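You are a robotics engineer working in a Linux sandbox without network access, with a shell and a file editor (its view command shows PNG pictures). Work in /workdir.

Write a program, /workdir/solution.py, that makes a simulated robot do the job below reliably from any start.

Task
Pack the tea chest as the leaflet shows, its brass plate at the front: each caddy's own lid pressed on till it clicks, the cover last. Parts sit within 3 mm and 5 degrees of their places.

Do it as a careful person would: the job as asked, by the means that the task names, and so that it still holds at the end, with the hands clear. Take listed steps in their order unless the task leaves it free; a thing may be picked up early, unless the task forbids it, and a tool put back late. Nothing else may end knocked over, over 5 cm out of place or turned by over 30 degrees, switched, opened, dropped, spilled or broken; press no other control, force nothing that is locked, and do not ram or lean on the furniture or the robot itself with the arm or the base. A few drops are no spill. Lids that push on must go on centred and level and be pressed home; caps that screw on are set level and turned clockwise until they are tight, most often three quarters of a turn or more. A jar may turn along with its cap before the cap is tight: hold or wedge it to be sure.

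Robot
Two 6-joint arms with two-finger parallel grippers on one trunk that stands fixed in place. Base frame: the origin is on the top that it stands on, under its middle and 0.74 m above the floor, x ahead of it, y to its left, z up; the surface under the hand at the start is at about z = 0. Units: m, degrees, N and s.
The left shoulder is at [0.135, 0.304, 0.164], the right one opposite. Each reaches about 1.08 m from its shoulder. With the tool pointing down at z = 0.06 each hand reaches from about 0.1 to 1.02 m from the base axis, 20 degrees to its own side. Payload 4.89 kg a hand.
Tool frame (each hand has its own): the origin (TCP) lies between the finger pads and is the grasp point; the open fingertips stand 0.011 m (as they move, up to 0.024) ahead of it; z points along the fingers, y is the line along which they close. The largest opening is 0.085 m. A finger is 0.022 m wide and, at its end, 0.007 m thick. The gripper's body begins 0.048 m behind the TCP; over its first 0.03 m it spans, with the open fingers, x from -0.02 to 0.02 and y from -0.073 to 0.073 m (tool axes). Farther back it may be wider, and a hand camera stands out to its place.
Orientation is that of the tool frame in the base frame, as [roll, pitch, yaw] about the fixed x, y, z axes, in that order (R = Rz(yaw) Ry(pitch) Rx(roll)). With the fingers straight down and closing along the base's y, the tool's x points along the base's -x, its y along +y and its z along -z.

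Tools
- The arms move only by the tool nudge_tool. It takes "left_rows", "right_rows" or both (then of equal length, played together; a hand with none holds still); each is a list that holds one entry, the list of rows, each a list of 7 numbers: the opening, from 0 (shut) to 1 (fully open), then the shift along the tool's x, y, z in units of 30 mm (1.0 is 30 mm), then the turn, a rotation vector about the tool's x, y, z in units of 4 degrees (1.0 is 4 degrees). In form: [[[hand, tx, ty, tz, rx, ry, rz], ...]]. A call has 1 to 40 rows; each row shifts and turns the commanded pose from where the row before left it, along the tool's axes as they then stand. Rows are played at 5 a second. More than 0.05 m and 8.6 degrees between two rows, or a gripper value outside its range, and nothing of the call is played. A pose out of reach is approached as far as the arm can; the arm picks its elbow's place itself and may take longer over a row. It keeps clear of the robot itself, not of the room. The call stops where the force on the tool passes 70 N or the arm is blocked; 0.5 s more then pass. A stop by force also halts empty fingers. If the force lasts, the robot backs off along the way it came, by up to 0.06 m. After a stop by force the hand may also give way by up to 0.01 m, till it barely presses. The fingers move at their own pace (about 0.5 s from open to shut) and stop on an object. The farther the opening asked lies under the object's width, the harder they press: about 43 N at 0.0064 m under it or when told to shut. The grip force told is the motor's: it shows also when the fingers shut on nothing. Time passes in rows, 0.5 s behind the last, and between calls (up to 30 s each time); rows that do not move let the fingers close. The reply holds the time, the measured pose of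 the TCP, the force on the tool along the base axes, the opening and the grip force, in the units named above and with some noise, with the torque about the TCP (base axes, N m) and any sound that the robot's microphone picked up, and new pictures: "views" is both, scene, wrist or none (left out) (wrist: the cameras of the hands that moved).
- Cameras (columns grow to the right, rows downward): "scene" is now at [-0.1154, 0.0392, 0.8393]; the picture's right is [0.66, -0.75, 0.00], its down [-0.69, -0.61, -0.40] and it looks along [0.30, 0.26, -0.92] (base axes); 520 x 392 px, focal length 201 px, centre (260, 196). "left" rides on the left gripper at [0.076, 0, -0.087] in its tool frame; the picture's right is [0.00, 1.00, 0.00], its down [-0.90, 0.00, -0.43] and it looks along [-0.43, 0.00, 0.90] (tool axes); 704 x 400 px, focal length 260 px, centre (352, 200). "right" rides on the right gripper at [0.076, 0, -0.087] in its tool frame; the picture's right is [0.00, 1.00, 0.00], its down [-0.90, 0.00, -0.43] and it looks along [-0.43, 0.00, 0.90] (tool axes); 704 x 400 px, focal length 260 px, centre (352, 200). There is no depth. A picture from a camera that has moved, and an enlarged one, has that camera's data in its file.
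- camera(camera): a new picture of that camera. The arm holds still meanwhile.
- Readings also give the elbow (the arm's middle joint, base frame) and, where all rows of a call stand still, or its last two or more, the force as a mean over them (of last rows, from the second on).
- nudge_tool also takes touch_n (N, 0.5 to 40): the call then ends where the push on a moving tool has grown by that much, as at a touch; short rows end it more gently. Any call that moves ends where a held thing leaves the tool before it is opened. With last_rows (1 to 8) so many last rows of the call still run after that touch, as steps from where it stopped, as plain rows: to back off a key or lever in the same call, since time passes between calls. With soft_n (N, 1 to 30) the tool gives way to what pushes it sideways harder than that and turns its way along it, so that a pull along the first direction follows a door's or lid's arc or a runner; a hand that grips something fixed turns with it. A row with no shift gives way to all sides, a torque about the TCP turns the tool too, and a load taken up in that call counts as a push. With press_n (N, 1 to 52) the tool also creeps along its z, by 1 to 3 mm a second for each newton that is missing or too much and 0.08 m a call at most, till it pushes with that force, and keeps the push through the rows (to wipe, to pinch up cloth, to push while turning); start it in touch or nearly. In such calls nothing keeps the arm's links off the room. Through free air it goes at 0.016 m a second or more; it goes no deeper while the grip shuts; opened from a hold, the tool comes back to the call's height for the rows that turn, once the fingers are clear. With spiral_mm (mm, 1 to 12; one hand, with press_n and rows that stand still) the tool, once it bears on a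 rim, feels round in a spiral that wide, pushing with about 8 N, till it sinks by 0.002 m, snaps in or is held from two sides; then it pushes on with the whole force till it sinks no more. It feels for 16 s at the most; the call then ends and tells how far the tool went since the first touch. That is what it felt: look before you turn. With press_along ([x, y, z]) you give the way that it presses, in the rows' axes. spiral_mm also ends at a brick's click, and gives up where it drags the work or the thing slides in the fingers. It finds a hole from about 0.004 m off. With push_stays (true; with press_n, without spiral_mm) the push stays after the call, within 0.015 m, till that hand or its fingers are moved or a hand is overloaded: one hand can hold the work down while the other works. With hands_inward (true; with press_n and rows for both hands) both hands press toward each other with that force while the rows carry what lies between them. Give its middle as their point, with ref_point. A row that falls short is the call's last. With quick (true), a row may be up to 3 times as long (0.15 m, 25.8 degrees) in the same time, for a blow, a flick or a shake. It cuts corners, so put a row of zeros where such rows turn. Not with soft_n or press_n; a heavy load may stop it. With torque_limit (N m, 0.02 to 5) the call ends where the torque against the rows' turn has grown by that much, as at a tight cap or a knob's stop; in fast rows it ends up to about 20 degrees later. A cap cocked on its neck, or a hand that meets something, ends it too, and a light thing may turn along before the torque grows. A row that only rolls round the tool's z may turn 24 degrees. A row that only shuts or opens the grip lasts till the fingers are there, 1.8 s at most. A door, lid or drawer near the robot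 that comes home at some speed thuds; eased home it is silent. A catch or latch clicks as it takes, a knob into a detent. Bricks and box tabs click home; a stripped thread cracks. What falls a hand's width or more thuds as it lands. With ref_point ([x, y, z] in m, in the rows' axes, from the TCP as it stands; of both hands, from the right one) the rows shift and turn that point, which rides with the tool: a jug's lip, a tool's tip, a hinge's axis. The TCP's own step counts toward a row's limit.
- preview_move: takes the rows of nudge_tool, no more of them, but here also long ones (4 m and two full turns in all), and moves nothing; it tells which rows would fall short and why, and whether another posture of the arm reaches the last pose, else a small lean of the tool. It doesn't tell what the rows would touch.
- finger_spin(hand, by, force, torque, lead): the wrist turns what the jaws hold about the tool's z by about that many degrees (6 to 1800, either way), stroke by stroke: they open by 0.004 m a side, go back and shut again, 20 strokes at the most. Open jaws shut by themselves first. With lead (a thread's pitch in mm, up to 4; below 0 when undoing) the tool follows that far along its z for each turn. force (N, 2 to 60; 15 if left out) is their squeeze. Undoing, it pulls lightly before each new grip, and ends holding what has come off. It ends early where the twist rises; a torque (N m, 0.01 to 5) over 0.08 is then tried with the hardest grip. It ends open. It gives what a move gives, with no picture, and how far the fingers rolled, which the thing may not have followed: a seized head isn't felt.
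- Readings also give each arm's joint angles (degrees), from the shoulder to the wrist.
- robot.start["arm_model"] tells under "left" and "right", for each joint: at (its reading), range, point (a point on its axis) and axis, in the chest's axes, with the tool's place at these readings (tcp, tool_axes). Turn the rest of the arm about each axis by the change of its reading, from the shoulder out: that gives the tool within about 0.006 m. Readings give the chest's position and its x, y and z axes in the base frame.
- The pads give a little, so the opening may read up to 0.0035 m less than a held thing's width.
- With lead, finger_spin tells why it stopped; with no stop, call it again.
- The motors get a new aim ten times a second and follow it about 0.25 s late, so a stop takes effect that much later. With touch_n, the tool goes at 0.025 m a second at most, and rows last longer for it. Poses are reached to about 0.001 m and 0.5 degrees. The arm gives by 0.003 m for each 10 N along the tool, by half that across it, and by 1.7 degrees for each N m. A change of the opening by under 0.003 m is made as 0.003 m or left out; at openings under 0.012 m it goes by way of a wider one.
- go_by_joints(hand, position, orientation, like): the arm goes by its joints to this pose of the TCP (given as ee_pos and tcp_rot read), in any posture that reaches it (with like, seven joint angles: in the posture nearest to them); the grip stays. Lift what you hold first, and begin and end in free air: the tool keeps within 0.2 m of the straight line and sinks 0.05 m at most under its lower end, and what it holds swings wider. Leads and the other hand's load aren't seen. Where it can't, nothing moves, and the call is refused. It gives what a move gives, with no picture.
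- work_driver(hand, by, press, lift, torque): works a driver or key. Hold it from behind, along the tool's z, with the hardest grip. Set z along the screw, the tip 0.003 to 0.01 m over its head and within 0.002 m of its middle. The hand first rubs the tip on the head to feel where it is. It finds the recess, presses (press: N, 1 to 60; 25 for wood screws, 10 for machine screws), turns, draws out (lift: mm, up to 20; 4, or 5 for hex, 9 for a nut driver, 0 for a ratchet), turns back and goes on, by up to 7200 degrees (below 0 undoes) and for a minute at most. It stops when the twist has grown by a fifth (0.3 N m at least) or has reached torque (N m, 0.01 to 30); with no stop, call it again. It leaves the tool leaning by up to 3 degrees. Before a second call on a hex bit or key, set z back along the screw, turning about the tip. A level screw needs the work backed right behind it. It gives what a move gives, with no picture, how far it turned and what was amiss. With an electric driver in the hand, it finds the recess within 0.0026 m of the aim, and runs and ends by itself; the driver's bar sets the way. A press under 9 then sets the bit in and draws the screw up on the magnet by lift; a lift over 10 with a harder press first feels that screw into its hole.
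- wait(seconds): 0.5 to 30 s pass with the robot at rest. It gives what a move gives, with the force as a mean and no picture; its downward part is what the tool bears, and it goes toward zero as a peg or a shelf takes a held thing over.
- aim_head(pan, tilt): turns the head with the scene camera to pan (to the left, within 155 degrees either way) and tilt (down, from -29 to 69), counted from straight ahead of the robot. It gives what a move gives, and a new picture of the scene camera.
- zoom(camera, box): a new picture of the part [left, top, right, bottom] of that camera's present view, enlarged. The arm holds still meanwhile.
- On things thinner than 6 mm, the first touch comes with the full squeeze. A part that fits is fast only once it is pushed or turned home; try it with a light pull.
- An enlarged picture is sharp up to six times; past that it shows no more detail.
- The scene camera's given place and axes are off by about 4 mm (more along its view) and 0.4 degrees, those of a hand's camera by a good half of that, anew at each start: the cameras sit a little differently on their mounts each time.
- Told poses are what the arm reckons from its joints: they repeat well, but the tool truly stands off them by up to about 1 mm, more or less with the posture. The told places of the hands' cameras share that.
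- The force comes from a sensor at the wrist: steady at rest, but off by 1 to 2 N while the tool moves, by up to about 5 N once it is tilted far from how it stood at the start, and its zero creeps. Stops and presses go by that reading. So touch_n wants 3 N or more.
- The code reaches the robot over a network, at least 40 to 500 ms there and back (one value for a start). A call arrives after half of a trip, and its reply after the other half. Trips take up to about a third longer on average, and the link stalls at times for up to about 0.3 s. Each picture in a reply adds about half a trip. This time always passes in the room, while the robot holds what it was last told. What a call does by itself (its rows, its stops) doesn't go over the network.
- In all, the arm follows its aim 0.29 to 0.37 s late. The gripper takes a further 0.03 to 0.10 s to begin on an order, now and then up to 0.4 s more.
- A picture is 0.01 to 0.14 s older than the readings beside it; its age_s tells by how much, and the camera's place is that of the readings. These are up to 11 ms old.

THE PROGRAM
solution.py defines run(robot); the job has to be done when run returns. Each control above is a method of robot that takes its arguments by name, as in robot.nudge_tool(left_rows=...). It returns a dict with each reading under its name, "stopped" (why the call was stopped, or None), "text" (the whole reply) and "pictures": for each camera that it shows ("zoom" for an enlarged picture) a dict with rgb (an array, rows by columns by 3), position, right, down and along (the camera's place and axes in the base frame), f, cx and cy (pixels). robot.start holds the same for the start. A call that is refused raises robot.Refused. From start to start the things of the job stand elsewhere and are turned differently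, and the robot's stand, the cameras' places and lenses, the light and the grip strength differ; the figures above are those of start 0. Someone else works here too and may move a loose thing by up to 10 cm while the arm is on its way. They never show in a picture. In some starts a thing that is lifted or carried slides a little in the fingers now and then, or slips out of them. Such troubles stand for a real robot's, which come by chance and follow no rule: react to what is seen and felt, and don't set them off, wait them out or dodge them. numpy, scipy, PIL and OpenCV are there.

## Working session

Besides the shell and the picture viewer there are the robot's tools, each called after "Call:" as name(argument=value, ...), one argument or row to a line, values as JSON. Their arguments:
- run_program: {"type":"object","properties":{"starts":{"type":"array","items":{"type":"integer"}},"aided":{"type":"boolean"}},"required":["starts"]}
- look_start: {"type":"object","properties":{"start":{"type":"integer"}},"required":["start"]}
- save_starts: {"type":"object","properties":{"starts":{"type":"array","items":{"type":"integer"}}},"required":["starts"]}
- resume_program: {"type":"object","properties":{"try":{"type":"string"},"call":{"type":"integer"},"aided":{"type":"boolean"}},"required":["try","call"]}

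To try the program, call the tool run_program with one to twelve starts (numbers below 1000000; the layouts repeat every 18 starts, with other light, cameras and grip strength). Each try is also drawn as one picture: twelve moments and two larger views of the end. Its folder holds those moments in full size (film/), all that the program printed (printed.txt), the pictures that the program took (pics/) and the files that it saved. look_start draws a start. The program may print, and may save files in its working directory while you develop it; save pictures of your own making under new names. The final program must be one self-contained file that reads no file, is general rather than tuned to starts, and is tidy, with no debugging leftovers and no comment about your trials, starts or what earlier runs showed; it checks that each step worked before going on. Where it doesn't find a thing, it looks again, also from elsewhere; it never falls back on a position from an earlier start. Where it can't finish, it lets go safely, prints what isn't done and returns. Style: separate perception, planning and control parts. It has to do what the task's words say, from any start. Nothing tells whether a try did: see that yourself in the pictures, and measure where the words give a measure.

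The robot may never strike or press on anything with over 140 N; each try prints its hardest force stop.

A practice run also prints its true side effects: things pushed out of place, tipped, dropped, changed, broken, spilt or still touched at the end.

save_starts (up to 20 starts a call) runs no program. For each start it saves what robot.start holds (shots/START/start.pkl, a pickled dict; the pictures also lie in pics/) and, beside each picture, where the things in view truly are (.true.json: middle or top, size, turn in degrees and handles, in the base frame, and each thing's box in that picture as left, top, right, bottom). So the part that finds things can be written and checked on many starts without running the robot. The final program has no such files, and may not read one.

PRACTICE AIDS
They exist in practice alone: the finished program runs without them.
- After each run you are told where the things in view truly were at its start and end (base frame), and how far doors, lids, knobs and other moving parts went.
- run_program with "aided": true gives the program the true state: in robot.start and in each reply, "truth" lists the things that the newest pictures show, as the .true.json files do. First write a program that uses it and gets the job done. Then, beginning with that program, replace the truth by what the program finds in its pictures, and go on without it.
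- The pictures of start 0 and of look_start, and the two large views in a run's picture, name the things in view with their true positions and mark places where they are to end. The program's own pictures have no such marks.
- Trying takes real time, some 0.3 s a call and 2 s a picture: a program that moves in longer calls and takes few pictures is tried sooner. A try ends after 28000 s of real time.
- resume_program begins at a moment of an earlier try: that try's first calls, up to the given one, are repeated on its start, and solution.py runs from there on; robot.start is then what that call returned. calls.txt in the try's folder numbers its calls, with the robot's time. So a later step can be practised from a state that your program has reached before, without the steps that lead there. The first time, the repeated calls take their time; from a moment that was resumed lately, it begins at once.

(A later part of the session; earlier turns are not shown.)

```bash
cd /workdir; cat src/50_planning.py
```

```text
# ---------------------------------------------------------------- planning: what the leaflet shows

@dataclass(frozen=True, eq=False)
class Part:
    """One step of the leaflet: a thing and its seat in the chest's axes."""
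    name: str
    kind: Kind
    seat: np.ndarray


FLOOR = 0.008
CELLS = {"green": (0.029, 0.058), "red": (0.029, 0.0), "yellow": (0.029, -0.058),
         "blue": (-0.029, 0.058), "white": (-0.029, 0.0), "black": (-0.029, -0.058)}
LEAFLET = [
    Part("long divider", LONG, upright(0, 0, FLOOR)),
    Part("first short divider", SHORT, upright(0, 0.029, FLOOR, 90)),
    Part("second short divider", SHORT, upright(0, -0.029, FLOOR, 90)),
    *[Part(f"{colour} caddy", CADDY, upright(*cell, FLOOR)) for colour, cell in CELLS.items()],
    *[Part(f"{colour} lid", LID, upright(*cell, FLOOR + 0.05)) for colour, cell in CELLS.items()],
    Part("cover", COVER, upright(0, 0, 0.034)),
]


def same_looking_turns(kind):
    """The turns about its own z after which a thing looks as before."""
    return {CADDY: (0,), LID: range(0, 360, 45)}.get(kind, (0, 180))


# ---------------------------------------------------------------- planning: reach and routes

class Reach:
    """Where one arm stands, and which ways and poses suit it."""
    SIDESTEP = 0.127        # the wrist passes the foot's axis at this distance
    WRIST_BEHIND_TCP = 0.242
    RING = 0.29             # routes keep this far from the foot's axis
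    STATIONS = ((35, 0.33, 0.36), (90, 0.4, 0.26), (140, 0.5, 0.36))    # to park at: bearing, distance, height

    def __init__(self, side):
        self.sign = 1 if side == "left" else -1
        self.foot = np.array([0.06, 0.42 * self.sign])

    def distance(self, point):
        return norm(point[:2] - self.foot)

    def wrist(self, tool):
        return tool[:3, 3] - self.WRIST_BEHIND_TCP * tool[:3, 2]

    def heading(self, tool):
        x, y = self.wrist(tool)[:2] - self.foot
        return np.degrees(np.arctan2(y, x) + self.sign * np.arcsin(min(1, self.SIDESTEP / np.hypot(x, y))))

    def shoulder(self, tool):
        return Thing(SHOULDER, upright(*self.foot, 0, self.heading(tool) - 90 * self.sign))

    def unwound_yaw(self, tool):
        """The hand's yaw, counted so that the wrist passes no stop between two such values."""
        return self.heading(tool) + wrap(yaw_of(tool) - self.heading(tool))

    def strain(self, tool):
        """How awkward a pose is: 0 if it is easy, infinite if it is plainly out of reach."""
        stretch = self.distance(self.wrist(tool))
        wrist_turn = abs(self.unwound_yaw(tool) - self.heading(tool))
        if not 0.195 < stretch < 0.93 or wrist_turn > 168:
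            return np.inf
        return 30 * max(0.26 - stretch, stretch - 0.84, 0) + max(wrist_turn - 140, 0) / 30

    def parked(self, station):
        bearing, distance, height = self.STATIONS[station - 1]
        angle = self.sign * bearing
        return hand_pose((*self.foot, height) + turn("z", angle)[:, 0] * distance, angle)

    def station_clear_of(self, points):
        """The nearest station at which this arm leaves the other one room to work at these points."""
        if all(self.distance(point) > 0.38 for point in points):
            return 1
        joint = apply(self.shoulder(self.parked(2)).pose, (0.14, 0, 0))
        return 2 if all(norm((point - joint)[:2]) > 0.22 for point in points) else 3

    def route(self, start, goal, height):
        """Legs of poses from start to goal, at that height or above and round the arm's own foot."""
        up, down = [at_height(end, max(end[2, 3], height)) for end in (start, goal)]
        out, back = [pose(self.off_foot(end[:3, 3]), end[:3, :3]) for end in (up, down)]
        return [line(start, up), line(up, out), self.sweep(out, back), line(back, down), line(down, goal)]

    def off_foot(self, points):
        spokes = points[..., :2] - self.foot
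        lengths = np.maximum(norm(spokes, axis=-1, keepdims=True), self.RING)
        return np.concatenate([self.foot + unit(spokes) * lengths, points[..., 2:]], axis=-1)

    def sweep(self, start, goal):
        track = self.off_foot(np.linspace(start[:3, 3], goal[:3, 3], 400))
        run = np.r_[0, np.cumsum(norm(np.diff(track, axis=0), axis=1) + 1e-9)]
        first, last = self.unwound_yaw(start), self.unwound_yaw(goal)
        lean = turn("z", -first) @ start[:3, :3]
        change = rotation_vector(lean.T @ turn("z", -last) @ goal[:3, :3])
        return [pose([np.interp(share * run[-1], run, column) for column in track.T],
                     turn("z", first + share * (last - first)) @ lean
                     @ Rotation.from_rotvec(share * change).as_matrix())
                for share in shares(run[-1], abs(last - first) + np.degrees(norm(change)))]


def shares(length, degrees):
    """How much of a move is done after each of its rows."""
    count = int(np.ceil(max(length / 0.044, degrees / 8) - 1e-4))
    return np.arange(1, count + 1) / max(count, 1)


def line(start, goal):
    shift, change = goal[:3, 3] - start[:3, 3], rotation_vector(start[:3, :3].T @ goal[:3, :3])
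    return [pose(start[:3, 3] + share * shift, start[:3, :3] @ Rotation.from_rotvec(share * change).as_matrix())
            for share in shares(norm(shift), np.degrees(norm(change)))]


def room(mover, obstacles, enough=0.02):
    """The least distance between a thing and the obstacles, counted up to what is enough."""
    least, points = enough, mover.points
    for obstacle in obstacles:
        near = points[norm(points - obstacle.middle, axis=1) < obstacle.kind.radius + least]
        if len(near):
            own = apply(inv(obstacle.pose), near)
            least = min(least, *(solid.distance(own).min() for solid in obstacle.kind.solids))
    return least


def awkwardness(tool):
    """A hand is best held upright with its camera toward the robot, away from unknown things."""
    return tilt_of(tool @ pose(axes=FINGERS_DOWN)) / 12 + (wrap(yaw_of(tool)) / 100) ** 2


# ---------------------------------------------------------------- planning: where to look from

HAND_CAMERA = pose((0.076, 0, -0.087), turn("y", -25.3) @ turn("z", 90))      # in the tool's axes
FOCAL_LENGTH = 260
TRAVEL_HEIGHT = 0.15


CLOSE, WIDE = (0, -0.01, 0.24), (0, -0.045, 0.34)       # where the point looked at lies, in the camera's axes


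def viewpoints(reach, point, yaw, framing):
    """Tool poses from which the hand's camera sees a point, those nearest to this yaw first."""
    def cost(tool):
        return reach.strain(tool) + awkwardness(upright(0, 0, 0, -yaw) @ tool)

    tools = [hand_pose(point, yaw + aside, lean) @ pose(-apply(HAND_CAMERA, framing))
             for aside in range(-180, 180, 30) for lean in (0, -15, 15)]
    return sorted((tool for tool in tools if np.isfinite(cost(tool)) and tool[2, 3] > 0.125), key=cost)


def edge_on(tool, thing):
    """Whether the hand's camera would see next to nothing of a divider's face."""
    return thing.kind in DIVIDERS and abs((inv(thing.pose) @ tool @ HAND_CAMERA)[0, 3]) < 0.035


# ---------------------------------------------------------------- planning: grips and carries

@dataclass(frozen=True, eq=False)
class Grip:
    """The tool's pose in a thing's axes, the width that the fingers close on, and their opening before."""
    tool: np.ndarray
    width: float
    opening: float
    cost: float

    @property
    def release_opening(self):
        return self.width + 0.007

    @property
    def carrying_height(self):
        return CARRY_CLEARANCE + self.tool[2, 3]


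def grips_at(tip_height, width, spins, leans, offsets=(0.0,), cost=0.0):
    """Grips whose fingertips reach down to a height on the thing, at offsets along its own y."""
    return [Grip(hand_pose((0, offset, tip_height + 0.011 * np.sin(np.radians(abs(lean)))), spin, lean)
                 @ pose((0, 0, -fingertip_reach(width))),
                 width, width + spare, cost + 15 * abs(offset) + (spare < 0.01))
            for spin, lean, offset, spare in product(spins, leans, offsets, (0.016, 0.005))]


def centred_between_fingers(in_hand, grip):
    """A thing's pose in the tool's axes once the closing fingers have lined it up."""
    x, _, z = in_hand[:3, 3]
    return pose((x, 0, z), grip.tool[:3, :3].T)


ALL_ROUND, CROSSWISE, SLIGHT = range(0, 360, 15), (-90, 90), (0, -10, 10, -20, 20)
GRIPS = {
    LONG: grips_at(0.017, 0.004, CROSSWISE, SLIGHT, (0, -0.048, 0.048)),
    SHORT: grips_at(0.017, 0.004, CROSSWISE, SLIGHT, (-0.022, 0.022, -0.034, 0.034)),
    CADDY: (grips_at(0.0455, 0.048, ALL_ROUND, SLIGHT) + grips_at(0.0522, 0.043, ALL_ROUND, SLIGHT, cost=1)
            + grips_at(0.028, 0.048, ALL_ROUND, (0, -15, 15, -30, 30, -45, 45), cost=1)),
    LID: grips_at(0.003, 0.048, ALL_ROUND, SLIGHT),
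    COVER: grips_at(0.057, 0.022, ALL_ROUND, (0,)),
}
CARRY_CLEARANCE = 0.085     # of a carried thing's foot above the table
LEAST_ROOM = 0.001


@dataclass(frozen=True, eq=False)
class Carry:
    """A way to move a thing: its grip, the tool's pose at the pick, and the thing's pose at the end."""
    grip: Grip
    pick: np.ndarray
    goal: np.ndarray

    @property
    def drop(self):
        return self.goal @ self.grip.tool


def carries(reach, thing, goals, obstacles):
    """The ways for an arm to take a thing to one of the goals without touching others, best first."""
    costs = {}

    def pose_cost(tool, opening):
        key = (np.round(tool, 4) + 0.0).tobytes(), opening
        if key not in costs:
            costs[key] = reach.strain(tool) + awkwardness(tool)
            if np.isfinite(costs[key]):
                spare = room(hand_at(tool, opening), [*obstacles, reach.shoulder(tool)])
                costs[key] += max(0.008 - spare, 0) / 0.002 if spare > LEAST_ROOM else np.inf
        return costs[key]

    def cost(carry):
        picking = carry.grip.cost + pose_cost(carry.pick, carry.grip.opening)
        return picking + pose_cost(carry.drop, carry.grip.release_opening) if np.isfinite(picking) else picking

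    def load_clears_shoulder(carry):
        legs = reach.route(carry.pick, carry.drop, carry.grip.carrying_height)
        return all(room(thing.at(tool @ inv(carry.grip.tool)), [reach.shoulder(tool)]) > 0.008
                   for leg in legs for tool in leg[::-2])

    options = [Carry(grip, thing.pose @ grip.tool, goal) for grip in GRIPS[thing.kind] for goal in goals]
    return filter(load_clears_shoulder, sorted((c for c in options if np.isfinite(cost(c))), key=cost))


def pressing_poses(reach, point, yaw):
    """Tool poses with the lowest edge of the shut fingertips on a point, those nearest to this yaw first."""
    def cost(tool):
        return reach.strain(tool) + awkwardness(upright(0, 0, 0, -yaw) @ tool)

    tools = [hand_pose(point, yaw + aside, lean) @ pose((0.011 * np.sign(lean), 0, -fingertip_reach(0)))
             for aside in range(-180, 180, 30) for lean in SLIGHT]
    return sorted((tool for tool in tools if np.isfinite(cost(tool))), key=cost)


def resting_places(thing, reaches, obstacles):
    """Level poses on the table, clear of these obstacles, that the arms reach well; the best first."""
    def cost(place):
        distances = [reach.distance(place[:3, 3]) for reach in reaches]
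        return sum(5 * max(0.3 - d, d - 0.8, 0) for d in distances) + apart(place, thing.pose)

    places = [upright(x, y) for x in np.arange(0.16, 0.45, 0.02) for y in np.arange(-0.4, 0.85, 0.02)]
    return (place for place in sorted(places, key=cost) if room(thing.at(place), obstacles, 0.04) > 0.035)
```

```bash
cd /workdir; cat src/60_control.py
```

```text
# ---------------------------------------------------------------- control

class Setback(Exception):
    """A step went wrong in a way that a fresh look and another try may mend."""


class Arm:
    """One arm with its gripper and its camera."""
    WIDEST = 0.085
    PICTURE = np.array([704.0, 400.0])

    def __init__(self, robot, side):
        self.robot, self.side, self.reach = robot, side, Reach(side)
        self.mount_error = None
        self.opening = self.WIDEST
        self.station = 0        # where it is parked, if it is
        self.sounds = ""
        self.read(robot.start)
        self.aim, self.aim_known = self.tool, True      # the commanded pose, reckoned from the rows

    def read(self, reply):
        def own(name):
            return reply.get(f"{self.side}_{name}")

        self.tool = pose(own("ee_pos"), Rotation.from_euler("xyz", own("tcp_rot"), degrees=True).as_matrix())
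        self.gap = own("finger_gap")
        self.force = np.array(own("wrist_force") if own("mean force") is None else own("mean force"))
        self.torque = np.array(own("wrist_torque"))
        self.sounds += str(reply.get("heard") or "")

    def rows(self, poses):
        steps = [inv(before) @ after for before, after in zip([self.aim, *poses], poses)]
        rows = [[min(self.opening / self.WIDEST, 1), *step[:3, 3] / 0.03,
                 *np.degrees(rotation_vector(step[:3, :3])) / 4] for step in steps]
        return {f"{self.side}_rows": [np.array(rows).tolist()]}

    def can_follow(self, legs):
        """Whether the arm could run through these legs of poses, clear of the robot itself."""
        thinned = ([tool for leg in legs for tool in leg[::-stride][::-1]] for stride in range(1, 20))
        poses = next(poses for poses in thinned if len(poses) <= 40)
        return not poses or "every row is in reach" in self.robot.preview_move(**self.rows(poses))["text"]

    def follow(self, poses, **options):
        """Run through poses, and tell why the arm stopped early if it did."""
        for first in range(0, len(poses), 40):
            batch = poses[first:first + 40]
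            reply = self.robot.nudge_tool(**self.rows(batch), **options)
            self.read(reply)
            fell_short = self.aim_known and norm(self.tool[:3, 3] - batch[-1][:3, 3]) > 0.012
            if reply["stopped"] or fell_short or "press_n" in options:
                self.aim, self.aim_known = self.tool, False
                return reply["stopped"] or ("it fell short" if fell_short else None)
            self.aim = batch[-1]
        return None

    def run(self, poses, **options):
        stopped = self.follow(poses, **options)
        if stopped:
            raise Setback(f"the {self.side} arm stopped: {stopped}")

    def go(self, target, rest=0, **options):
        """Move in a straight line, then stand still for some rows."""
        self.run(line(self.aim, target) + [target] * rest, **options)

    def rise(self, height=TRAVEL_HEIGHT):
        """Go straight up into free air. There the readings tell the aim, if a stop or a press left it unknown."""
        self.go(at_height(self.aim, max(self.aim[2, 3], height)), rest=0 if self.aim_known else 3)
        if not self.aim_known:
            self.aim, self.aim_known = self.tool, True

    def route(self, target, height=TRAVEL_HEIGHT):
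        return self.reach.route(self.aim, target, height)

    def fly(self, target, height=TRAVEL_HEIGHT):
        """Go to a pose through free air, and there bring the reckoned aim nearer to the readings."""
        self.run([tool for leg in self.route(target, height) for tool in leg] + [target])
        slip = inv(self.aim) @ self.tool
        self.aim = self.aim @ twist(0.3 * np.r_[slip[:3, 3], rotation_vector(slip[:3, :3])])

    def try_to_fly(self, target, height=TRAVEL_HEIGHT):
        possible = self.can_follow(self.route(target, height))
        if possible:
            self.fly(target, height)
        return possible

    def park(self, station):
        """Turn away from the work, at least as far as this station."""
        while self.station < station:
            self.fly(self.reach.parked(self.station + 1))
            self.station += 1

    def come_back(self):
        while self.station > 1:
            self.fly(self.reach.parked(self.station - 1))
            self.station -= 1
        self.station = 0

    def set_opening(self, opening):
        self.opening = opening
        self.run([self.aim])

    def holds(self):
        return self.opening == 0 and self.gap > 0.002

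    def heard_click(self):
        return "snap" in self.sounds or "click" in self.sounds

    def picture(self, box):
        reply = self.robot.zoom(camera=self.side, box=[float(edge) for edge in box])
        return View(reply["pictures"]["zoom"], hand_at(self.tool, self.gap),
                    np.zeros(6) if self.mount_error is None else self.mount_error)

    def look_at(self, *things):
        """A picture enlarged round these things."""
        seen = apply(inv(self.tool @ HAND_CAMERA), np.vstack([thing.points for thing in things]))
        pixels = np.clip(self.PICTURE / 2 + FOCAL_LENGTH * seen[:, :2] / seen[:, 2:], 0, self.PICTURE)
        low, high = pixels.min(axis=0) - 18, pixels.max(axis=0) + 18
        half = self.PICTURE / 2 * np.clip(((high - low) / self.PICTURE).max(), 0.42, 1)
        middle = np.clip((low + high) / 2, half, self.PICTURE - half)
        return self.picture([*(middle - half), *(middle + half)])


# Heights above its seat at which a part may catch on a rim of the chest, a caddy or the rack.
LIP, RIBS = 0.033, 0.0285
RIMS = {LONG: (LIP, RIBS), SHORT: (0.044, LIP, RIBS, 0.022), CADDY: (0.044,), LID: (0.010,),
        COVER: (0.008,), RACK: (0.014,)}
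SEATED_WITHIN = 0.0028


class Feeler:
    """Lowers a held part toward its seat in small steps, and reads the force after each."""
    STEP = 1.0 * MM
    CAUGHT = 2.0

    def __init__(self, arm, kind, in_hand, seat):
        self.arm, self.kind, self.in_hand, self.seat = arm, kind, in_hand, seat
        self.aside, self.height, self.tilt = np.zeros(2), 0.0, 0.0      # in the seat's axes
        self.unloaded = self.force = np.zeros(3)

    def tool(self):
        return self.seat @ pose((*self.aside, self.height), turn("x", self.tilt)) @ inv(self.in_hand)

    def feel(self, rest=2, **options):
        """Go to the pose that is set, and tell how hard the part is pushed up there."""
        arm, target = self.arm, self.tool()
        arm.follow(line(arm.aim, target) + [target] * rest, **options)
        if not arm.holds():
            raise Setback("it left the fingers")
        self.force = arm.force @ self.seat[:3, :3] - self.unloaded
        return self.force[2]

    def height_now(self):
        return self.height + self.arm.tool[2, 3] - self.tool()[2, 3]

    def lower(self, rims):
        """Lower the part past these rims until it rests, and tell how far above its seat that is."""
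        self.height = max(rims, default=0) + 0.008
        self.feel(rest=4)
        self.unloaded = self.force
        if LIP in rims:
            self.dip_one_end([rim for rim in rims if rim > LIP])
        for rim in rims:
            self.pass_rim(rim)
        self.height = 0.001
        self.feel(touch_n=5)
        self.height = self.height_now() - 0.002
        while self.feel() < 3.2 and self.height > -0.012:
            self.height -= 0.002
        if not -0.008 < self.height_now() < min((*rims, 0.01)) - 0.003:
            raise Setback(f"it came to rest {self.height_now() / MM:.0f} mm above its seat")
        return self.height_now()

    def dip_one_end(self, rims_above):
        """Bring a divider in aslant, until its lower end meets the chest's wall, and then level it."""
        rise, level = 0.004, (LIP + RIBS) / 2
        slant = np.degrees(rise / self.kind.points[:, 1].max())
        end = 1 if inv(self.in_hand)[1, 3] > 0 else -1
        self.aside[1], self.tilt = -0.004 * end, -slant * end
        for rim in rims_above:
            self.pass_rim(rim)
        self.height = level + rise
        while self.feel() > self.CAUGHT and self.height < LIP + 2 * rise:
            self.height += self.STEP
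        before = self.force[1]
        while (before - self.force[1]) * end < 1.3 and self.aside[1] * end < 0.0045:
            self.aside[1] += self.STEP * end
            self.feel()
        if (before - self.force[1]) * end < 1.3:
            self.aside[1] = 0
        self.height, self.tilt = self.height - rise, 0.0
        self.feel()

    def pass_rim(self, rim):
        """Creep past a rim, feeling round for the way in wherever the part catches."""
        steps_left = 8 if self.kind in ROUND else 24
        while self.height > rim - 0.0034:
            self.height = min(self.height - 1.2 * MM, rim)
            while (push := self.feel()) > 5.5 and self.height < rim + 0.006:
                self.height += self.STEP
            caught_at = self.aside
            for step in self.steps_round()[:steps_left] if push > self.CAUGHT else ():
                self.aside, steps_left = caught_at + step, steps_left - 1
                if self.feel() < push / 2:
                    break
            if self.force[2] > max(self.CAUGHT, push / 2):
                raise Setback("it caught on a rim")
            self.aside = self.aside + 0.5 * self.STEP * np.trunc(np.clip(self.force[:2] / 1.5, -1, 1))

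    def steps_round(self):
        """Steps aside from where the part is caught, the likelier ways in first."""
        hint = 0.2 * np.clip(self.force[:2], -1, 1)
        effort = (1, 2.5) if self.kind in DIVIDERS and RIBS - 0.004 < self.height < LIP - 0.004 else (1, 1)
        steps = np.array([step for step in product(range(-3, 4), repeat=2) if any(step)])
        return self.STEP * steps[np.argsort(norm(steps * effort, axis=1) - steps @ hint)]


def press_down(arm, tool, forces):
    """Press straight down at this pose with each force in turn until a click, and tell the height reached."""
    arm.set_opening(0)
    arm.sounds = ""
    arm.follow(line(arm.aim, shifted(tool, dz=-0.002)), touch_n=4)
    down = (arm.aim[:3, :3].T @ (0, 0, -1)).tolist()
    for force in forces:
        arm.follow([arm.aim] * 6, press_n=force, press_along=down)
        if arm.heard_click():
            break
    return arm.tool[2, 3] - tool[2, 3]
```

```bash
cd /workdir; cat src/70_job.py
```

```text
# ---------------------------------------------------------------- the job

SURVEY_SPOTS = [(0.2, 0.2), (0.34, 0.2), (0.2, -0.2), (0.34, -0.2), (0.2, 0.62), (0.34, 0.62),
                (0.34, 0.42), (0.28, 0.0), (0.34, -0.45), (0.42, 0.2), (0.42, -0.2), (0.34, 0.85)]
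MAIN_SPOTS = 6
SURVEY_HEIGHT = 0.36
ABOVE_FINGERS = (138, 0, 566, 243)      # the part of a hand's picture that the fingers leave free
ATTEMPTS = 7


@dataclass
class Load:
    """A thing in a hand: where it came from, and its seat in the axes of a named thing or of the table."""
    name: str
    arm: Arm
    grip: Grip
    in_hand: np.ndarray
    origin: np.ndarray
    base: str | None
    seat: np.ndarray
    tries: int = 0

    @property
    def height(self):
        return self.grip.carrying_height


class Job:
    """What is known of the table, and the steps that pack the chest."""

    def __init__(self, robot):
        self.arms = [Arm(robot, "left"), Arm(robot, "right")]
        self.refused = robot.Refused
        self.things = {}
        self.load = None
        self.labels_read = set()
        self.packed = set()     # let go of in the chest
        self.home = set()       # and felt or heard to be right down

    # ------------------------------------------------------------ the arms

    def other(self, arm):
        return self.arms[arm is self.arms[0]]

    def arms_for(self, *points):
        """Each arm in turn, the better suited first, with the other one out of its way.

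        Once the cover is on the arms don't change over: a shoulder could sweep against its knob.
        """
        def trouble(arm):
            distances = [arm.reach.distance(point) for point in points]
            shooing = self.other(arm).reach.station_clear_of(points) > max(self.other(arm).station, 1)
            return (sum(max(0.27 - d, d - 0.84, 0) for d in distances)
                    + 0.02 * (arm is not self.arm) + 0.04 * shooing + 0.3 * arm.holds())

        for arm in [self.arm] if "cover" in self.packed else sorted(self.arms, key=trouble):
            if all(0.11 < arm.reach.distance(point) < 0.97 for point in points):
                self.take(arm, points)
                yield arm

    def take(self, arm, points):
        self.other(arm).park(self.other(arm).reach.station_clear_of(points))
        arm.come_back()
        self.arm = arm

    def visit(self, arm, tools, most=12):
        """Fly to each of these poses that the arm can reach, giving up after so many that it cannot."""
        for tool in tools:
            if room(hand_at(tool, arm.WIDEST), self.obstacles(arm)) < 0.008 or any(
                    room(thing, [arm.reach.shoulder(tool)]) < 0.003 for thing in self.others()):
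                continue
            if not arm.holds():
                arm.opening = arm.WIDEST
            if arm.try_to_fly(tool):
                yield tool
            elif (most := most - 1) == 0:
                return

    def views_from_all_sides(self, arm, thing, yaw=0.0, detail=None, framing=CLOSE):
        """Pictures of a thing from ever new sides, none of them edge-on to the detail that matters."""
        taken = []
        fresh = (tool for tool in viewpoints(arm.reach, thing.middle, yaw, framing)
                 if all(abs(wrap(yaw_of(tool) - before)) > 55 for before in taken)
                 and not edge_on(tool, detail or thing))
        for tool in self.visit(arm, fresh):
            taken.append(yaw_of(tool))
            yield arm.look_at(thing) if framing is CLOSE else arm.picture(ABOVE_FINGERS)

    def calibrate(self, arm):
        """Learn once how this arm's camera sits on its mount, from pictures of the chest."""
        chest = self.things["chest"]
        if arm.mount_error is not None or arm.reach.distance(chest.place) > 0.97:
            return
        self.take(arm, [chest.place])
        views = list(islice(self.views_from_all_sides(arm, chest), 3))
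        found = mount_error_from(views, chest, self.others("chest"))
        if found is None:
            self.lose("chest")
        arm.mount_error = found[0]
        self.note("chest", found[1])

    # ------------------------------------------------------------ knowing where things are

    def others(self, *names):
        return [thing for name, thing in self.things.items() if name not in names]

    def pose_of(self, name):
        return self.things[name].pose if name else np.eye(4)

    def obstacles(self, arm, *but):
        idle = self.other(arm)
        return [*self.others(*but), idle.reach.shoulder(idle.tool)]

    def note(self, name, thing):
        """Keep a thing's new pose. What is packed moves with the chest."""
        if name == "chest":
            change = thing.pose @ inv(self.things[name].pose)
            for packed in self.packed:
                self.things[packed] = self.things[packed].at(change @ self.things[packed].pose)
        self.things[name] = thing

    def survey(self, spot, yaw):
        """A wide picture from high above a spot, in a list that is empty if no arm gets there."""
        tool = hand_pose((*spot, SURVEY_HEIGHT), yaw)
        for arm in self.arms_for(tool[:3, 3]):
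            for _ in self.visit(arm, [tool]):
                return [arm.picture(ABOVE_FINGERS)]
        return []

    def search(self, names, near=None):
        """Look over the table until all these things are found, first round a point if one is given."""
        stations = [] if near is None else [(near[:2], yaw) for yaw in (0, 70, -70)]
        census, found = Census(names, self.others(*names)), {}
        stations += [(spot, yaw) for yaw in (0, 70) for spot in SURVEY_SPOTS]
        for visited, (spot, yaw) in enumerate(stations):
            if len(found) == len(names) and (near is not None or visited >= MAIN_SPOTS):
                break
            for view in self.survey(spot, yaw):
                census.add(view)
            found = census.identify()
        for name, thing in found.items():
            before = self.things.setdefault(name, thing)
            turned = wrap(yaw_of(thing.pose) - yaw_of(before.pose), 180)
            self.note(name, thing.at(upright(*thing.place, yaw_of(before.pose) + turned)))
            self.labels_read.discard(name)
        if len(found) < len(names):
            raise Setback("not found: " + ", ".join(name for name in names if name not in found))

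    def lose(self, name):
        """Search for a thing that is not where it was, and begin the step anew."""
        if self.things[name].kind not in DIVIDERS:
            self.search([name], self.things[name].place)
        raise Setback(f"the {name} was not where it had been")

    def refit(self, view, name, loose, *hiding):
        """Bring a thing's pose up to date from a picture, and tell whether it was there."""
        thing = fit(view, self.things[name], loose, [*self.others(name), *hiding])
        there = thing is not None and thing.support > LEAST_SUPPORT[thing.kind]
        if there:
            self.note(name, thing)
        return there

    def close_views(self, name, yaw=0.0, detail=None, also=()):
        """Pictures of a thing from one side after another, by whichever arm can take them."""
        for arm in self.arms_for(self.things[name].place, *also):
            self.calibrate(arm)
            self.take(arm, [self.things[name].place])
            yield from self.views_from_all_sides(arm, self.things[name], yaw, self.things.get(detail))

    def find_front(self):
        """Turn the chest's own axes so that its brass plate is at their front."""
        for half_turn in (0, 180):
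            chest = self.things["chest"].at(self.things["chest"].pose @ upright(0, 0, 0, half_turn))
            self.things["plate"] = Thing(PLATE, chest.pose)
            view = next(self.close_views("plate", yaw_of(chest.pose)), None)
            del self.things["plate"]
            if view and shows_plate(view, chest):
                self.things["chest"] = chest
                return
        raise Setback("the brass plate was not seen")

    def sort_out_rack(self):
        """Tell the dividers in the rack apart."""
        for view in islice(self.close_views("rack", yaw_of(self.things["rack"].pose)), 3):
            found = dividers_in_rack(view, self.others("rack"))
            if found:
                self.things.update(zip(("rack", *(part.name for part in LEAFLET[:3])), found))
                return
        self.lose("rack")

    def examine(self, part):
        """Look closely at a part: its place, its colour and a caddy's label."""
        name, seen_from = part.name, []
        facing = yaw_of(self.things[name].pose) if part.kind in DIVIDERS else 0
        for earlier, view in enumerate(islice(self.close_views(name, facing, also=[self.things["chest"].place]), 4)):
            if self.refit(view, name, looseness(4, 4, yaw=0 if part.kind in ROUND else 2)):
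                if part.kind in ROUND and not seen_from:
                    self.check_colour(view, part)
                seen_from.append(unit(view.eye - self.things[name].place))
                if part.kind is not CADDY or name in self.labels_read or self.read_label(view, name):
                    return
            elif earlier and not seen_from:
                break
        if not seen_from:
            self.lose(name)
        blank_side = np.degrees(np.arctan2(*np.sum(seen_from, axis=0)[1::-1]))
        self.things[name] = self.things[name].at(upright(*self.things[name].place, blank_side))

    def check_colour(self, view, part):
        thing = self.things[part.name]
        thing.misfits = (thing.misfits + colour_misfits(view, thing)) / 2
        loose = {name: other for name, other in self.things.items()
                 if other.kind is part.kind and name not in self.packed}
        self.things.update(renamed_by_paint(loose))
        self.labels_read -= {name for name in loose if self.things[name] is not loose[name]}
        if self.things[part.name] is not thing:
            raise Setback("that one has another colour")

    def read_label(self, view, name):
        caddy = self.things[name]
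        yaw = label_yaw(view, caddy, self.others(name))
        if yaw is not None:
            self.things[name] = caddy.at(upright(*caddy.place, yaw))
            self.labels_read.add(name)
        return yaw is not None

    # ------------------------------------------------------------ moving things

    def plan(self, name, goals):
        """An arm and a carry that take a thing to one of the goals, or None."""
        thing = self.things[name]
        points = [thing.place, goals[0][:3, 3]]
        for arm in self.arms_for(*points):
            self.calibrate(arm)
            self.take(arm, points)
            for carry in islice(carries(arm.reach, thing, goals, self.obstacles(arm, name)), 40):
                if arm.can_follow(arm.route(carry.pick) + arm.reach.route(carry.pick, carry.drop, carry.grip.carrying_height)):
                    return arm, carry
        return None

    def plan_relay(self, name, yaws):
        """An arm and a carry that take a thing to bare table where it is easier to get at, or None."""
        thing = self.things[name]
        nearest = [min((arm.reach for arm in self.arms), key=lambda reach: abs(reach.distance(point) - 0.55))
                   for point in (thing.place, self.things["chest"].place)]
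        margin = norm(thing.kind.points[:, :2], axis=1).max() + 0.025
        views, tried = [], []
        for place in islice(resting_places(thing, nearest, self.others(name)), 300):
            if not any(view.frames(ring(margin, 0, 8) + place[:3, 3]).all() for view in views):
                views += self.survey(place[:2, 3] + (0.05, 0), 0)
            if all(apart(place, before) > 0.05 for before in tried) and any(
                    is_bare(view, place[:3, 3], margin) for view in views):
                tried.append(place)
                found = self.plan(name, [place @ upright(0, 0, 0, yaw) for yaw in yaws])
                if found or len(tried) == 4:
                    return found
        return None

    def grasp(self, name, arm, carry, base):
        """Close the fingers on a thing, after a last look from just above it."""
        grip, thing = carry.grip, self.things[name]
        arm.opening = grip.opening
        arm.fly(at_height(carry.pick, max(carry.pick[2, 3] + 0.03, 0.105)))
        along = 0.3 if thing.kind in DIVIDERS else 2
        if not self.refit(arm.look_at(thing), name, looseness(2, along, yaw=0 if thing.kind in ROUND else 1)):
            raise Setback(f"the {name} was not under the hand")
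        pick = self.things[name].pose @ grip.tool
        arm.go(at_height(pick, arm.aim[2, 3]))
        arm.go(pick, touch_n=6)
        arm.set_opening(0)
        if not max(grip.width - 0.004, 0.002) < arm.gap < grip.width + 0.003:
            arm.set_opening(grip.opening)
            raise Setback(f"the fingers did not close on the {name}")
        in_hand = centred_between_fingers(inv(arm.tool) @ self.things[name].pose, grip)
        seat = inv(self.pose_of(base)) @ carry.goal
        self.load = Load(name, arm, grip, in_hand, arm.tool @ in_hand, base, seat)

    def fetch(self, part):
        """Take a part in hand for its seat or, if no arm can carry it there, for a better spot on the table."""
        self.examine(part)
        base = part.name.replace("lid", "caddy") if part.kind is LID else "chest"
        seat = self.things[base].pose @ (upright(0, 0, 0.05) if part.kind is LID else part.seat)
        goals = [seat @ upright(0, 0, 0, yaw) for yaw in same_looking_turns(part.kind)]
        found = (part.kind is not CADDY or part.name in self.labels_read) and self.plan(part.name, goals)
        if found:
            self.grasp(part.name, *found, base)
        elif part.kind not in DIVIDERS and (found := self.plan_relay(part.name, (0, -30, 30))):
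            self.grasp(part.name, *found, None)
        else:
            raise Setback("no arm can carry it")

    def bring_over(self, load, goal):
        """Carry the load to where the camera sees both it and its goal, and measure both there."""
        arm, name = load.arm, load.name
        arm.rise(load.height)
        self.take(arm, [goal[:3, 3]])
        above = at_height(goal @ load.grip.tool, load.height + 0.015)
        ahead = shifted(above, *(-0.035 * unit(above[:2, 0])))
        if not any(arm.try_to_fly(tool, load.height) for tool in (ahead, above) if np.isfinite(arm.reach.strain(tool))):
            raise Setback("its goal is out of reach")
        thing = self.things[name].at(arm.tool @ load.in_hand)
        view = arm.look_at(thing, self.things[load.base] if load.base else thing.at(goal))
        held = fit_held(view, thing, arm.tool)
        if held is None:
            raise Setback(f"the {name} was not seen in the hand")
        self.things[name], load.in_hand = held, inv(arm.tool) @ held.pose
        if load.base == "chest" and not self.refit(view, "chest", looseness(2, 2, 0.7, yaw=1)):
            self.lose("chest")
        if held.kind is LID and load.base and not self.refit(view, load.base, looseness(2, 2)):
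            self.lose("chest")

    def set_down(self, goal, rims=()):
        """Lower the load to a goal and let go of it. Tell how far above the goal it came to rest."""
        load, arm = self.load, self.load.arm
        arm.go(at_height(goal @ inv(load.in_hand), arm.aim[2, 3]))
        arm.sounds = ""
        height = Feeler(arm, self.things[load.name].kind, load.in_hand, goal).lower(rims)
        arm.go(at_height(arm.aim, arm.tool[2, 3] - 0.0005))
        arm.set_opening(load.grip.release_opening)
        self.things[load.name], self.load = self.things[load.name].at(goal), None
        arm.rise(arm.aim[2, 3] + 0.035)
        return height

    def deliver(self):
        """Take the load to its goal. After two failures it goes back, to be gripped afresh."""
        load = self.load
        load.tries += 1
        if load.tries > 2:
            self.put_back()
            return
        kind = self.things[load.name].kind
        self.bring_over(load, self.pose_of(load.base) @ load.seat)
        height = self.set_down(self.pose_of(load.base) @ load.seat, RIMS[kind] if load.base else ())
        if load.base:
            self.packed.add(load.name)
            if load.arm.heard_click() or (kind is not LID and height < SEATED_WITHIN) or kind is CADDY:
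                self.home.add(load.name)

    def put_back(self):
        load, arm = self.load, self.load.arm
        self.take(arm, [load.origin[:3, 3]])
        arm.fly(at_height(load.origin @ inv(load.in_hand), load.height), load.height)
        self.set_down(load.origin, RIMS[RACK] if self.things[load.name].kind in DIVIDERS else ())

    def press_home(self, part):
        """Press a lid until it clicks, or push another part down until its top is where it belongs."""
        thing = self.things[part.name]
        top = apply(thing.pose, (0, 0, part.kind.points[:, 2].max()))
        for arm in self.arms_for(top):
            for tool in pressing_poses(arm.reach, top, yaw_of(arm.tool))[:12]:
                lift = 0.02 if part.kind is LID else 0.035
                if arm.try_to_fly(shifted(tool, dz=lift), tool[2, 3] + lift):
                    height = press_down(arm, tool, (15, 25, 35, 45, 52) if part.kind is LID else (10,))
                    arm.rise()
                    if arm.heard_click() if part.kind is LID else height < SEATED_WITHIN:
                        self.home.add(part.name)
                        return
                    self.unpack(part)
                    raise Setback("it did not go home")
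        raise Setback("no arm can press it")

    def unpack(self, part):
        self.packed.discard(part.name)
        self.home.discard(part.name)

    def centre(self, part):
        """Shift a caddy to the middle of its cell, by its lid if it has one."""
        thing = self.things[part.name]
        goal = pose(apply(self.things["chest"].pose, part.seat[:3, 3]), thing.pose[:3, :3])
        found = self.plan(part.name, [goal])
        if not found:
            raise Setback("no arm can centre it")
        self.grasp(part.name, *found, "chest")
        self.load.arm.rise(self.load.arm.aim[2, 3] + 0.003)
        self.set_down(goal)

    def offset_from_seat(self, part):
        """How far a packed part lies from its seat, as seen from the first side that shows it; None if none does."""
        for view in islice(self.close_views("chest", 30, part.name), 3):
            if part.kind is COVER or self.refit(view, "chest", looseness(2, 2, 0.7, yaw=1)):
                seat = self.things["chest"].pose @ part.seat
                self.things[part.name] = self.things[part.name].at(at_height(self.things[part.name].pose, seat[2, 3]))
                across_only = part.kind in DIVIDERS
                if self.refit(view, part.name, looseness(1.5, 0 if across_only else 1.5)):
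                    return apart(self.things[part.name].pose, seat)
        return None

    def check_seated(self, part):
        for tolerance in (0.0018, 0.0022, 0.0026):
            offset = self.offset_from_seat(part)
            if offset is not None and offset < (tolerance if part.kind in ROUND else 0.0026):
                return
            if offset is None or part.kind not in ROUND:
                break
            self.centre(part)
        self.unpack(part)
        raise Setback("it was not seen in its seat")

    # ------------------------------------------------------------ the whole job

    def take_stock(self):
        names = ["chest", "rack", *(part.name for part in LEAFLET if part.kind not in DIVIDERS)]
        self.search([name for name in names if name not in self.things])
        self.find_front()
        self.sort_out_rack()

    def install(self, part):
        """Go on with a part from whatever state it is in, until it is seen in its seat."""
        for _ in range(3):
            if part.name not in self.packed:
                if not self.load:
                    self.fetch(part)
                self.deliver()
        if part.name not in self.packed:
            raise Setback("it did not get to its seat")
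        if part.name not in self.home:
            self.press_home(part)
        self.check_seated(part)

    def recover(self):
        """Bring the working hand up into free air, and note it if its load has slipped out."""
        load = self.load
        if load and not load.arm.holds():
            fallen = load.arm.tool @ load.in_hand
            self.things[load.name] = self.things[load.name].at(upright(*fallen[:2, 3], 0, yaw_of(fallen)))
            self.labels_read.discard(load.name)
            self.load = None
        for arm in self.arms:
            arm.rise(self.load.height if arm.holds() and self.load else TRAVEL_HEIGHT)

    def persist(self, title, step, *arguments):
        """Try a step until it works, and tell whether it did."""
        for _ in range(ATTEMPTS):
            try:
                self.recover()
                step(*arguments)
                return True
            except (Setback, self.refused) as setback:
                print(f"{title}: {setback}")
        return False

    def withdraw(self):
        if self.load:
            self.put_back()
        self.arm.opening = Arm.WIDEST
        self.arm.rise(0.3)

    def pack(self):
        """Follow the leaflet, with a second look at the lids before the cover hides them."""
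        lids = [part for part in LEAFLET if part.kind is LID]
        steps = [*LEAFLET[:-1], *lids, LEAFLET[-1]]
        if self.persist("taking stock", self.take_stock):
            while steps and self.persist(steps[0].name, self.install, steps[0]):
                del steps[0]
        self.persist("withdrawing", self.withdraw)
        if steps:
            print("Not done:", ", ".join(part.name for part in LEAFLET if part in steps))
        else:
            print("The tea chest is packed.")


def run(robot):
    Job(robot).pack()
```

```bash
cd /workdir; cat dev/hook.py dev/core.py dev/runs.py dev/drops.py dev/hook_collect.py dev/build.sh dev/sub.py; nproc; free -g; ls runs
```

```text
# ======== dev hook ========
import pickle as _pk, traceback as _tb, time as _time
np.set_printoptions(precision=1, suppress=True, linewidth=200)
_LOG = open('log.txt', 'w'); _S = dict(t=0, n=0, pics=0, truth=None, job=None); _SHOTS = []; _T = {}
def _log(*a):
    print(f"[{_S['n']} {_S['t']:.0f}s]", *a, file=_LOG, flush=True)
class _Robot:
    def __init__(s, r): s.r = r; s.start = r.start; s.Refused = r.Refused
    def __getattr__(s, name):
        f = getattr(s.r, name)
        def call(**k):
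            t0, s0 = _time.time(), _S['t']; r = f(**k); _S['n'] += 1; _S['t'] = r.get('time') or _S['t']
            a = _T.setdefault(name + ('/short' if name == 'nudge_tool' and _S['t'] - s0 < 2.6 else ''), [0, 0, 0]); a[0] += 1; a[1] += _time.time() - t0; a[2] += _S['t'] - s0
            if r.get('pictures'): _S['truth'] = r.get('truth'); _S['pics'] += 1; _S['rgb'] = list(r['pictures'].values())[0]['rgb']
            if name == 'preview_move' and 'every row' not in r['text']: _log('   preview', list(k)[0][:1], r['text'][r['text'].find('(row'):][:70])
            if r.get('stopped') or r.get('heard'): _log('   stopped', str(r.get('stopped'))[:110], 'heard', r.get('heard'), 'gap', r.get('left_finger_gap'), r.get('right_finger_gap'))
            return r
        return call
def _p(T): return f"({T[0,3]*1000:.1f},{T[1,3]*1000:.1f},{T[2,3]*1000:.1f} y{yaw_of(T):.1f} t{min(tilt_of(T),180-tilt_of(T)):.1f})"
def _err(t):
    key = {'chest': 'tea chest', 'caddy': 'tea caddy', 'lid': 'caddy lid'}.get(t.kind.name, t.kind.name)
    c = [q for q in _S['truth'] or [] if key in q['name']]
    if not c: return ''
    q = min(c, key=lambda q: norm(q['centre'] - t.middle))
    return f"err{(t.middle - q['centre']) * 1000} dyaw {wrap(yaw_of(t.pose) - q['yaw'] - 90, 360 if t.kind is CADDY else 180):.1f} TILT {q['tilt']} {q['name'].split()[0]}"
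_fit = fit
def fit(view, thing, loose, others=(), pivot=None):
    import sys
    r = _fit(view, thing, loose, others, pivot); who = sys._getframe(1).f_code.co_name
    if who not in ('<listcomp>', 'find_all', 'dividers_in_rack'):
        _log(f"  fit#{len(_SHOTS)-1}", who, thing.kind.name, r and f"{r.support:.2f} {_p(r.pose)} moved{(r.middle - thing.middle) * 1000} {_err(r)}")
        _SHOTS[-1]['fits'].append((thing.kind.name, thing.pose, loose, pivot, r and r.pose, [(o.kind.name, o.pose) for o in others]))
    return r
_picture = Arm.picture
def _pic(s, box):
    v = _picture(s, box)
    _SHOTS.append(dict(jpg=cv2.imencode('.jpg', _S['rgb'][..., ::-1], [cv2.IMWRITE_JPEG_QUALITY, 97, cv2.IMWRITE_JPEG_SAMPLING_FACTOR, cv2.IMWRITE_JPEG_SAMPLING_FACTOR_444])[1] if len(_SHOTS) < 190 else None, packed=set(_S['job'].packed), call=_S['n'], pic=_S['pics'], side=s.side, tcp=s.tool, gap=s.gap, err=s.mount_error, truth=_S['truth'], fits=[], told=v.told_pose, f=v.f, centre=v.centre,
                       things={n: (t.kind.name, t.pose) for n, t in _S['job'].things.items()}))
    _log(f" picture#{len(_SHOTS)-1}", s.side, _p(s.tool), f"f{v.f:.0f}")
    return v
Arm.picture = _pic
_follow = Arm.follow
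def _f(s, poses, **k):
    r = _follow(s, poses, **k)
    if len(poses) > 1 and poses[-1] is poses[-2] or k: _log('      at', _p(s.tool), 'aim', poses[-1][:3, 3] * 1000, 'F', s.force, 'M', np.round(s.torque * 100), *k.values())
    return r
Arm.follow = _f
def _wrap(name):
    f = getattr(Job, name)
    def g(s, *a, **k):
        _log(name, *[getattr(x, 'name', None) or getattr(x, 'side', None) or (x if isinstance(x, str) else '') for x in a])
        try: r = f(s, *a, **k)
        except Setback as e: _log('SETBACK', name, e); raise
        if name == 'plan' and r: _log('  ->', r[0].side, 'pick', _p(r[1].pick), 'drop', _p(r[1].drop), 'w', r[1].grip.width)
        if name == 'grasp': _log('  gap', a[1].gap)
        if name in ('set_down', 'offset_from_seat'): _log('  =>', name, r and round(r * 1000, 1))
        if name == 'read_label': _log('  label', r, _err(s.things[a[1]]))
        return r
    setattr(Job, name, g)
for _n in ('search', 'examine', 'plan', 'plan_relay', 'grasp', 'read_label', 'bring_over', 'check_seated', 'offset_from_seat', 'set_down', 'put_back', 'press_home', 'centre', 'install'):
    if hasattr(Job, _n): _wrap(_n)
_init = Job.__init__
def _i(s, robot): _S['job'] = s; _init(s, robot)
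Job.__init__ = _i
_run = run
def run(robot):
    t0 = _time.time()
    try: _run(_Robot(robot))
    except SystemError: pass
    except Exception: _log(_tb.format_exc()); print(_tb.format_exc()[-200:])
    finally:
        _pk.dump(_SHOTS, open('log.pkl', 'wb'))
        _log({k: [round(x) for x in v] for k, v in _T.items()}); _log('END', sorted(_S['job'].home), f"real {_time.time()-t0:.0f} cpu {_time.process_time():.0f}")
        print(len(_S['job'].home), 'done', f"real {_time.time()-t0:.0f} cpu {_time.process_time():.0f} sim {_S['t']:.0f} calls {_S['n']} pics {_S['pics']}")
import sys,glob,time;sys.path.insert(0,'/workdir/dev')
for f in sorted(glob.glob('/workdir/src/[0-4]*.py')): exec(compile(open(f).read(),f,'exec'))
from data import DIRS,shots,load,sheet
import pickle
np.set_printoptions(precision=2,suppress=True,linewidth=170)
def mkview(q,err=None): return View(q,hand_at(q['tcp'],q['gap']),np.zeros(6) if err is None else err)
def truth(s,q=None):
    T=pickle.load(open(DIRS[s]+'/truth.pkl','rb')) if s!=17 else {}
    ts=list(T.values()) if T else [t for q2 in shots(s) for t in q2['truth']]
    D={t['name']+(str(t['centre'][0]) if 'short' in t['name'] else ''):t for t in ts}
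    if q: D.update({t['name']+(str(t['centre'][0]) if 'short' in t['name'] else ''):t for t in q['truth']})
    W={}
    for n,t in D.items():
        k={'long':LONG,'short':SHORT}.get(n.split()[0]) or (CADDY if 'tea caddy' in n else LID if 'caddy lid' in n else COVER if 'cover' in n else None)
        if k: W[n]=Thing(k,upright(*t['centre'][:2],t['foot_top_z'][0],t['yaw']+90));W[n].colour=n.split()[0]
    x,y=W['long divider'].place[:2]
    W['chest']=Thing(CHEST,upright(x,y-0.235));W['rack']=Thing(RACK,upright(x-0.04,y))
    return W
def overlay(v,things,k=2,others=()):
    im=cv2.resize(v.image.clip(0,255).astype('u1'),None,fx=k,fy=k,interpolation=cv2.INTER_CUBIC)
    for t in things:
        o=Outline(v,t,[x for x in (*things,*others) if x is not t],0.001)
        if len(o.points)==0: continue
        off,w=o.nearest_edges()
        for p,ww,d in zip(o.pixels,w,off): cv2.circle(im,tuple(np.rint(((p+.5)*k-.5)*8).astype(int)),8,(0,255,0) if ww>.5 and abs(d)<1.2 else (255,0,255),-1,cv2.LINE_AA,3)
    return im
def calib(S,W,side):
    vs=[mkview(q) for q in S if q['name'].startswith(side[0].upper()+'chest')]
    if len(vs)<2: return np.zeros(6),None
    return mount_error_from(vs,W['chest'],[t for n,t in W.items() if n!='chest'])
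from core import *
KINDS={k.name:k for k in (CHEST,PLATE,RACK,FULL_RACK,LONG,SHORT,CADDY,LID,COVER)}
_C={}
def runlog(run):
    if run not in _C:
        d=glob.glob(f'/workdir/runs/{run}')[0]
        L=pickle.load(open(d+'/log.pkl','rb')); P=sorted(glob.glob(d+'/pics/*_zoom.png'),key=lambda p:int(p.split('/')[-1].split('_')[0]))
        for q,p in zip(L,P): q['file']=p
        _C[run]=L
    return _C[run]
def rview(q):
    rgb=(cv2.imdecode(q['jpg'],1) if q.get('jpg') is not None else cv2.imread(q['file']))[...,::-1].copy(); T=q['told']
    pic=dict(rgb=rgb,position=T[:3,3],right=T[:3,0],down=T[:3,1],along=T[:3,2],f=q['f'],cx=q['centre'][0]+.5,cy=q['centre'][1]+.5)
    v=View(pic,hand_at(q['tcp'],q['gap']),np.zeros(6) if q['err'] is None else q['err']); v.rgb=rgb
    return v
def rthings(q): return {n:Thing(KINDS[k],p) for n,(k,p) in q['things'].items() if k in KINDS}
def show(items,cols=3,scale=0.8):
    sheet([rview(runlog(r)[i]).rgb for r,i in items],'/workdir/pics/a.png',cols,scale,[f"{r} #{i}" for r,i in items])
from runs import *
def drops(pat):
    out=[]
    for d in sorted(glob.glob(f'/workdir/runs/{pat}')):
        r=d.split('/')[-1]; G={}
        for i,q in enumerate(runlog(r)):
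            if 'drop' in q: G.setdefault(q['drop'],dict(run=r,name=q['drop'],spot=q['spot'],true=q['true'],area=[],close=[]))[q['role']].append(i)
        out+=G.values()
    return out
if __name__=='__main__':
    D=drops(sys.argv[1])
    for n,g in enumerate(D): t=g['true']; print(n,g['run'],g['name'],len(g['area']),len(g['close']),t and (t['centre'],t['tilt'],t['foot_top_z'],round(float(norm(t['centre'][:2]-g['spot'])),2)))
    a,b=int(sys.argv[2]),int(sys.argv[3])
    sheet([rview(runlog(g['run'])[(g['close'] or g['area'])[0]]).rgb for g in D[a:b]],'/workdir/pics/a.png',4,0.55,[f"{n} {g['name']}" for n,g in list(enumerate(D))[a:b]])

# ======== drop collection ========
_GONE = []; _rng = None; _install = Job.install; _DROPPED = set()
def _drop(job, part):
    if part.kind is LID and part.name.replace('lid', 'caddy') in _DROPPED:
        c = part.name.replace('lid', 'caddy'); job.things[c] = Thing(CADDY, job.things['chest'].pose @ at_height(part.seat, FLOOR))
    job.fetch(part); load = job.load; arm = load.arm
    goal = job.pose_of(load.base) @ load.seat
    up = at_height(arm.aim, load.height)
    poses = line(arm.aim, up) + [t for leg in arm.reach.route(up, at_height(goal @ load.grip.tool, load.height + .015), load.height) for t in leg]
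    k = _rng.integers(1, len(poses)); poses = (poses + [poses[-1]] * 2)[:k + 2]
    rows = arm.rows(poses); rr = list(rows.values())[0][0]
    for r in rr[k - 1:]: r[0] = (load.grip.width + 0.008) / 0.085
    arm.opening = load.grip.width + 0.008
    arm.read(arm.robot.nudge_tool(**rows)); arm.aim, arm.aim_known = arm.tool, False; job.load = None
    _DROPPED.add(part.name); old = job.things.pop(part.name); spot = arm.tool[:2, 3].copy(); arm.rise()
    _log('DROP', part.name, k, 'of', len(poses), spot)
    n = len(_SHOTS)
    ghost = Thing(CADDY, upright(*spot))
    for a in job.arms_for(ghost.place):
        job.calibrate(a); job.take(a, [ghost.place]); n = len(_SHOTS)
        list(islice(job.views_from_all_sides(a, ghost, framing=WIDE), 3)); break
    key = part.name.replace('first ', '').replace('second ', '').replace(' caddy', ' tea caddy').replace(' lid', ' caddy lid')
    seen = [q for s in _SHOTS[n:] for q in s['truth'] if key in q['name'] and all(norm(np.subtract(q['centre'], o)) > .012 for o in _GONE + [o.middle for o in job.things.values() if o.kind is part.kind])]
    _GONE.extend(q['centre'] for q in seen[:1])
    for s in _SHOTS[n:]: s.update(drop=part.name, spot=spot, role='area', true=seen[0] if seen else None)
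    _log('  fell', seen[:1])
    if seen:
        n = len(_SHOTS); ghost = Thing(part.kind, pose(np.array(seen[0]['centre']) - part.kind.middle))
        for a in job.arms_for(ghost.place):
            job.calibrate(a); job.take(a, [ghost.place]); n = len(_SHOTS)
            list(islice(job.views_from_all_sides(a, ghost), 3)); break
        for s in _SHOTS[n:]: s.update(drop=part.name, spot=spot, role='close', true=seen[0])
def _inst(job, part):
    global _rng
    _rng = _rng or np.random.default_rng(int(abs(job.things['chest'].place[0]) * 1e7))
    if part.name in _DROPPED or part.name in job.packed and part.name in job.home: return
    if part.kind not in DIVIDERS and _MODE == 'div': raise SystemError
    p = {LONG: .6, SHORT: 1 if _DROPPED else .8}.get(part.kind) if _MODE == 'div' else {CADDY: .45, LID: 1 if part.name.replace('lid', 'caddy') in _DROPPED else .6, COVER: 1}.get(part.kind, 0)
    if part.name not in job.packed and not job.load and _rng.random() < p: _drop(job, part)
    else: _install(job, part)
Job.install = _inst
#!/bin/bash
cd /workdir; cat src/*.py > solution.py; [ "$1" = dev ] && cat dev/hook.py >> solution.py; python3 -m py_compile solution.py && wc -l solution.py
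P,F,L,C,J,K,G,S=['/workdir/src/'+n+'.py' for n in ('40_perception','45_finding','50_planning','60_control','70_job','30_kit','10_geometry','20_shapes')]
def sub(f,a,b):
    s=open(f).read(); assert s.count(a)==1,(f,s.count(a),a); open(f,'w').write(s.replace(a,b))
2
               total        used        free      shared  buff/cache   available
Mem:               3           0           3           0           0           3
Swap:              0           0           0
002_start1
003_start4
004_start4
005_start4
006_start4
007_start4
008_start4
009_start4
010_start4
011_start4
012_start0
012_start4
013_start0
014_start4
015_start4
016_start0
016_start3
017_start0
017_start1
017_start17
017_start9
018_start0
018_start1
018_start10
018_start11
018_start2
018_start5
018_start6
018_start7
018_start8
018_start9
019_start4
020_start4
020_start7
021_start0
021_start1
021_start10
021_start11
021_start12
021_start2
021_start3
021_start5
021_start6
021_start7
021_start8
021_start9
022_start18
022_start19
022_start20
022_start21
022_start25
022_start26
022_start28
022_start30
022_start31
022_start32
022_start33
022_start34
023_start18
024_start18
025_start19
025_start21
025_start25
025_start26
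025_start28
026_start18
026_start20
026_start30
026_start31
026_start32
026_start34
027_start30
028_start22
029_start19
029_start20
029_start21
029_start23
029_start24
029_start25
029_start26
029_start27
029_start28
029_start29
030_start19
030_start20
030_start22
030_start24
030_start25
030_start27
030_start28
030_start35
```

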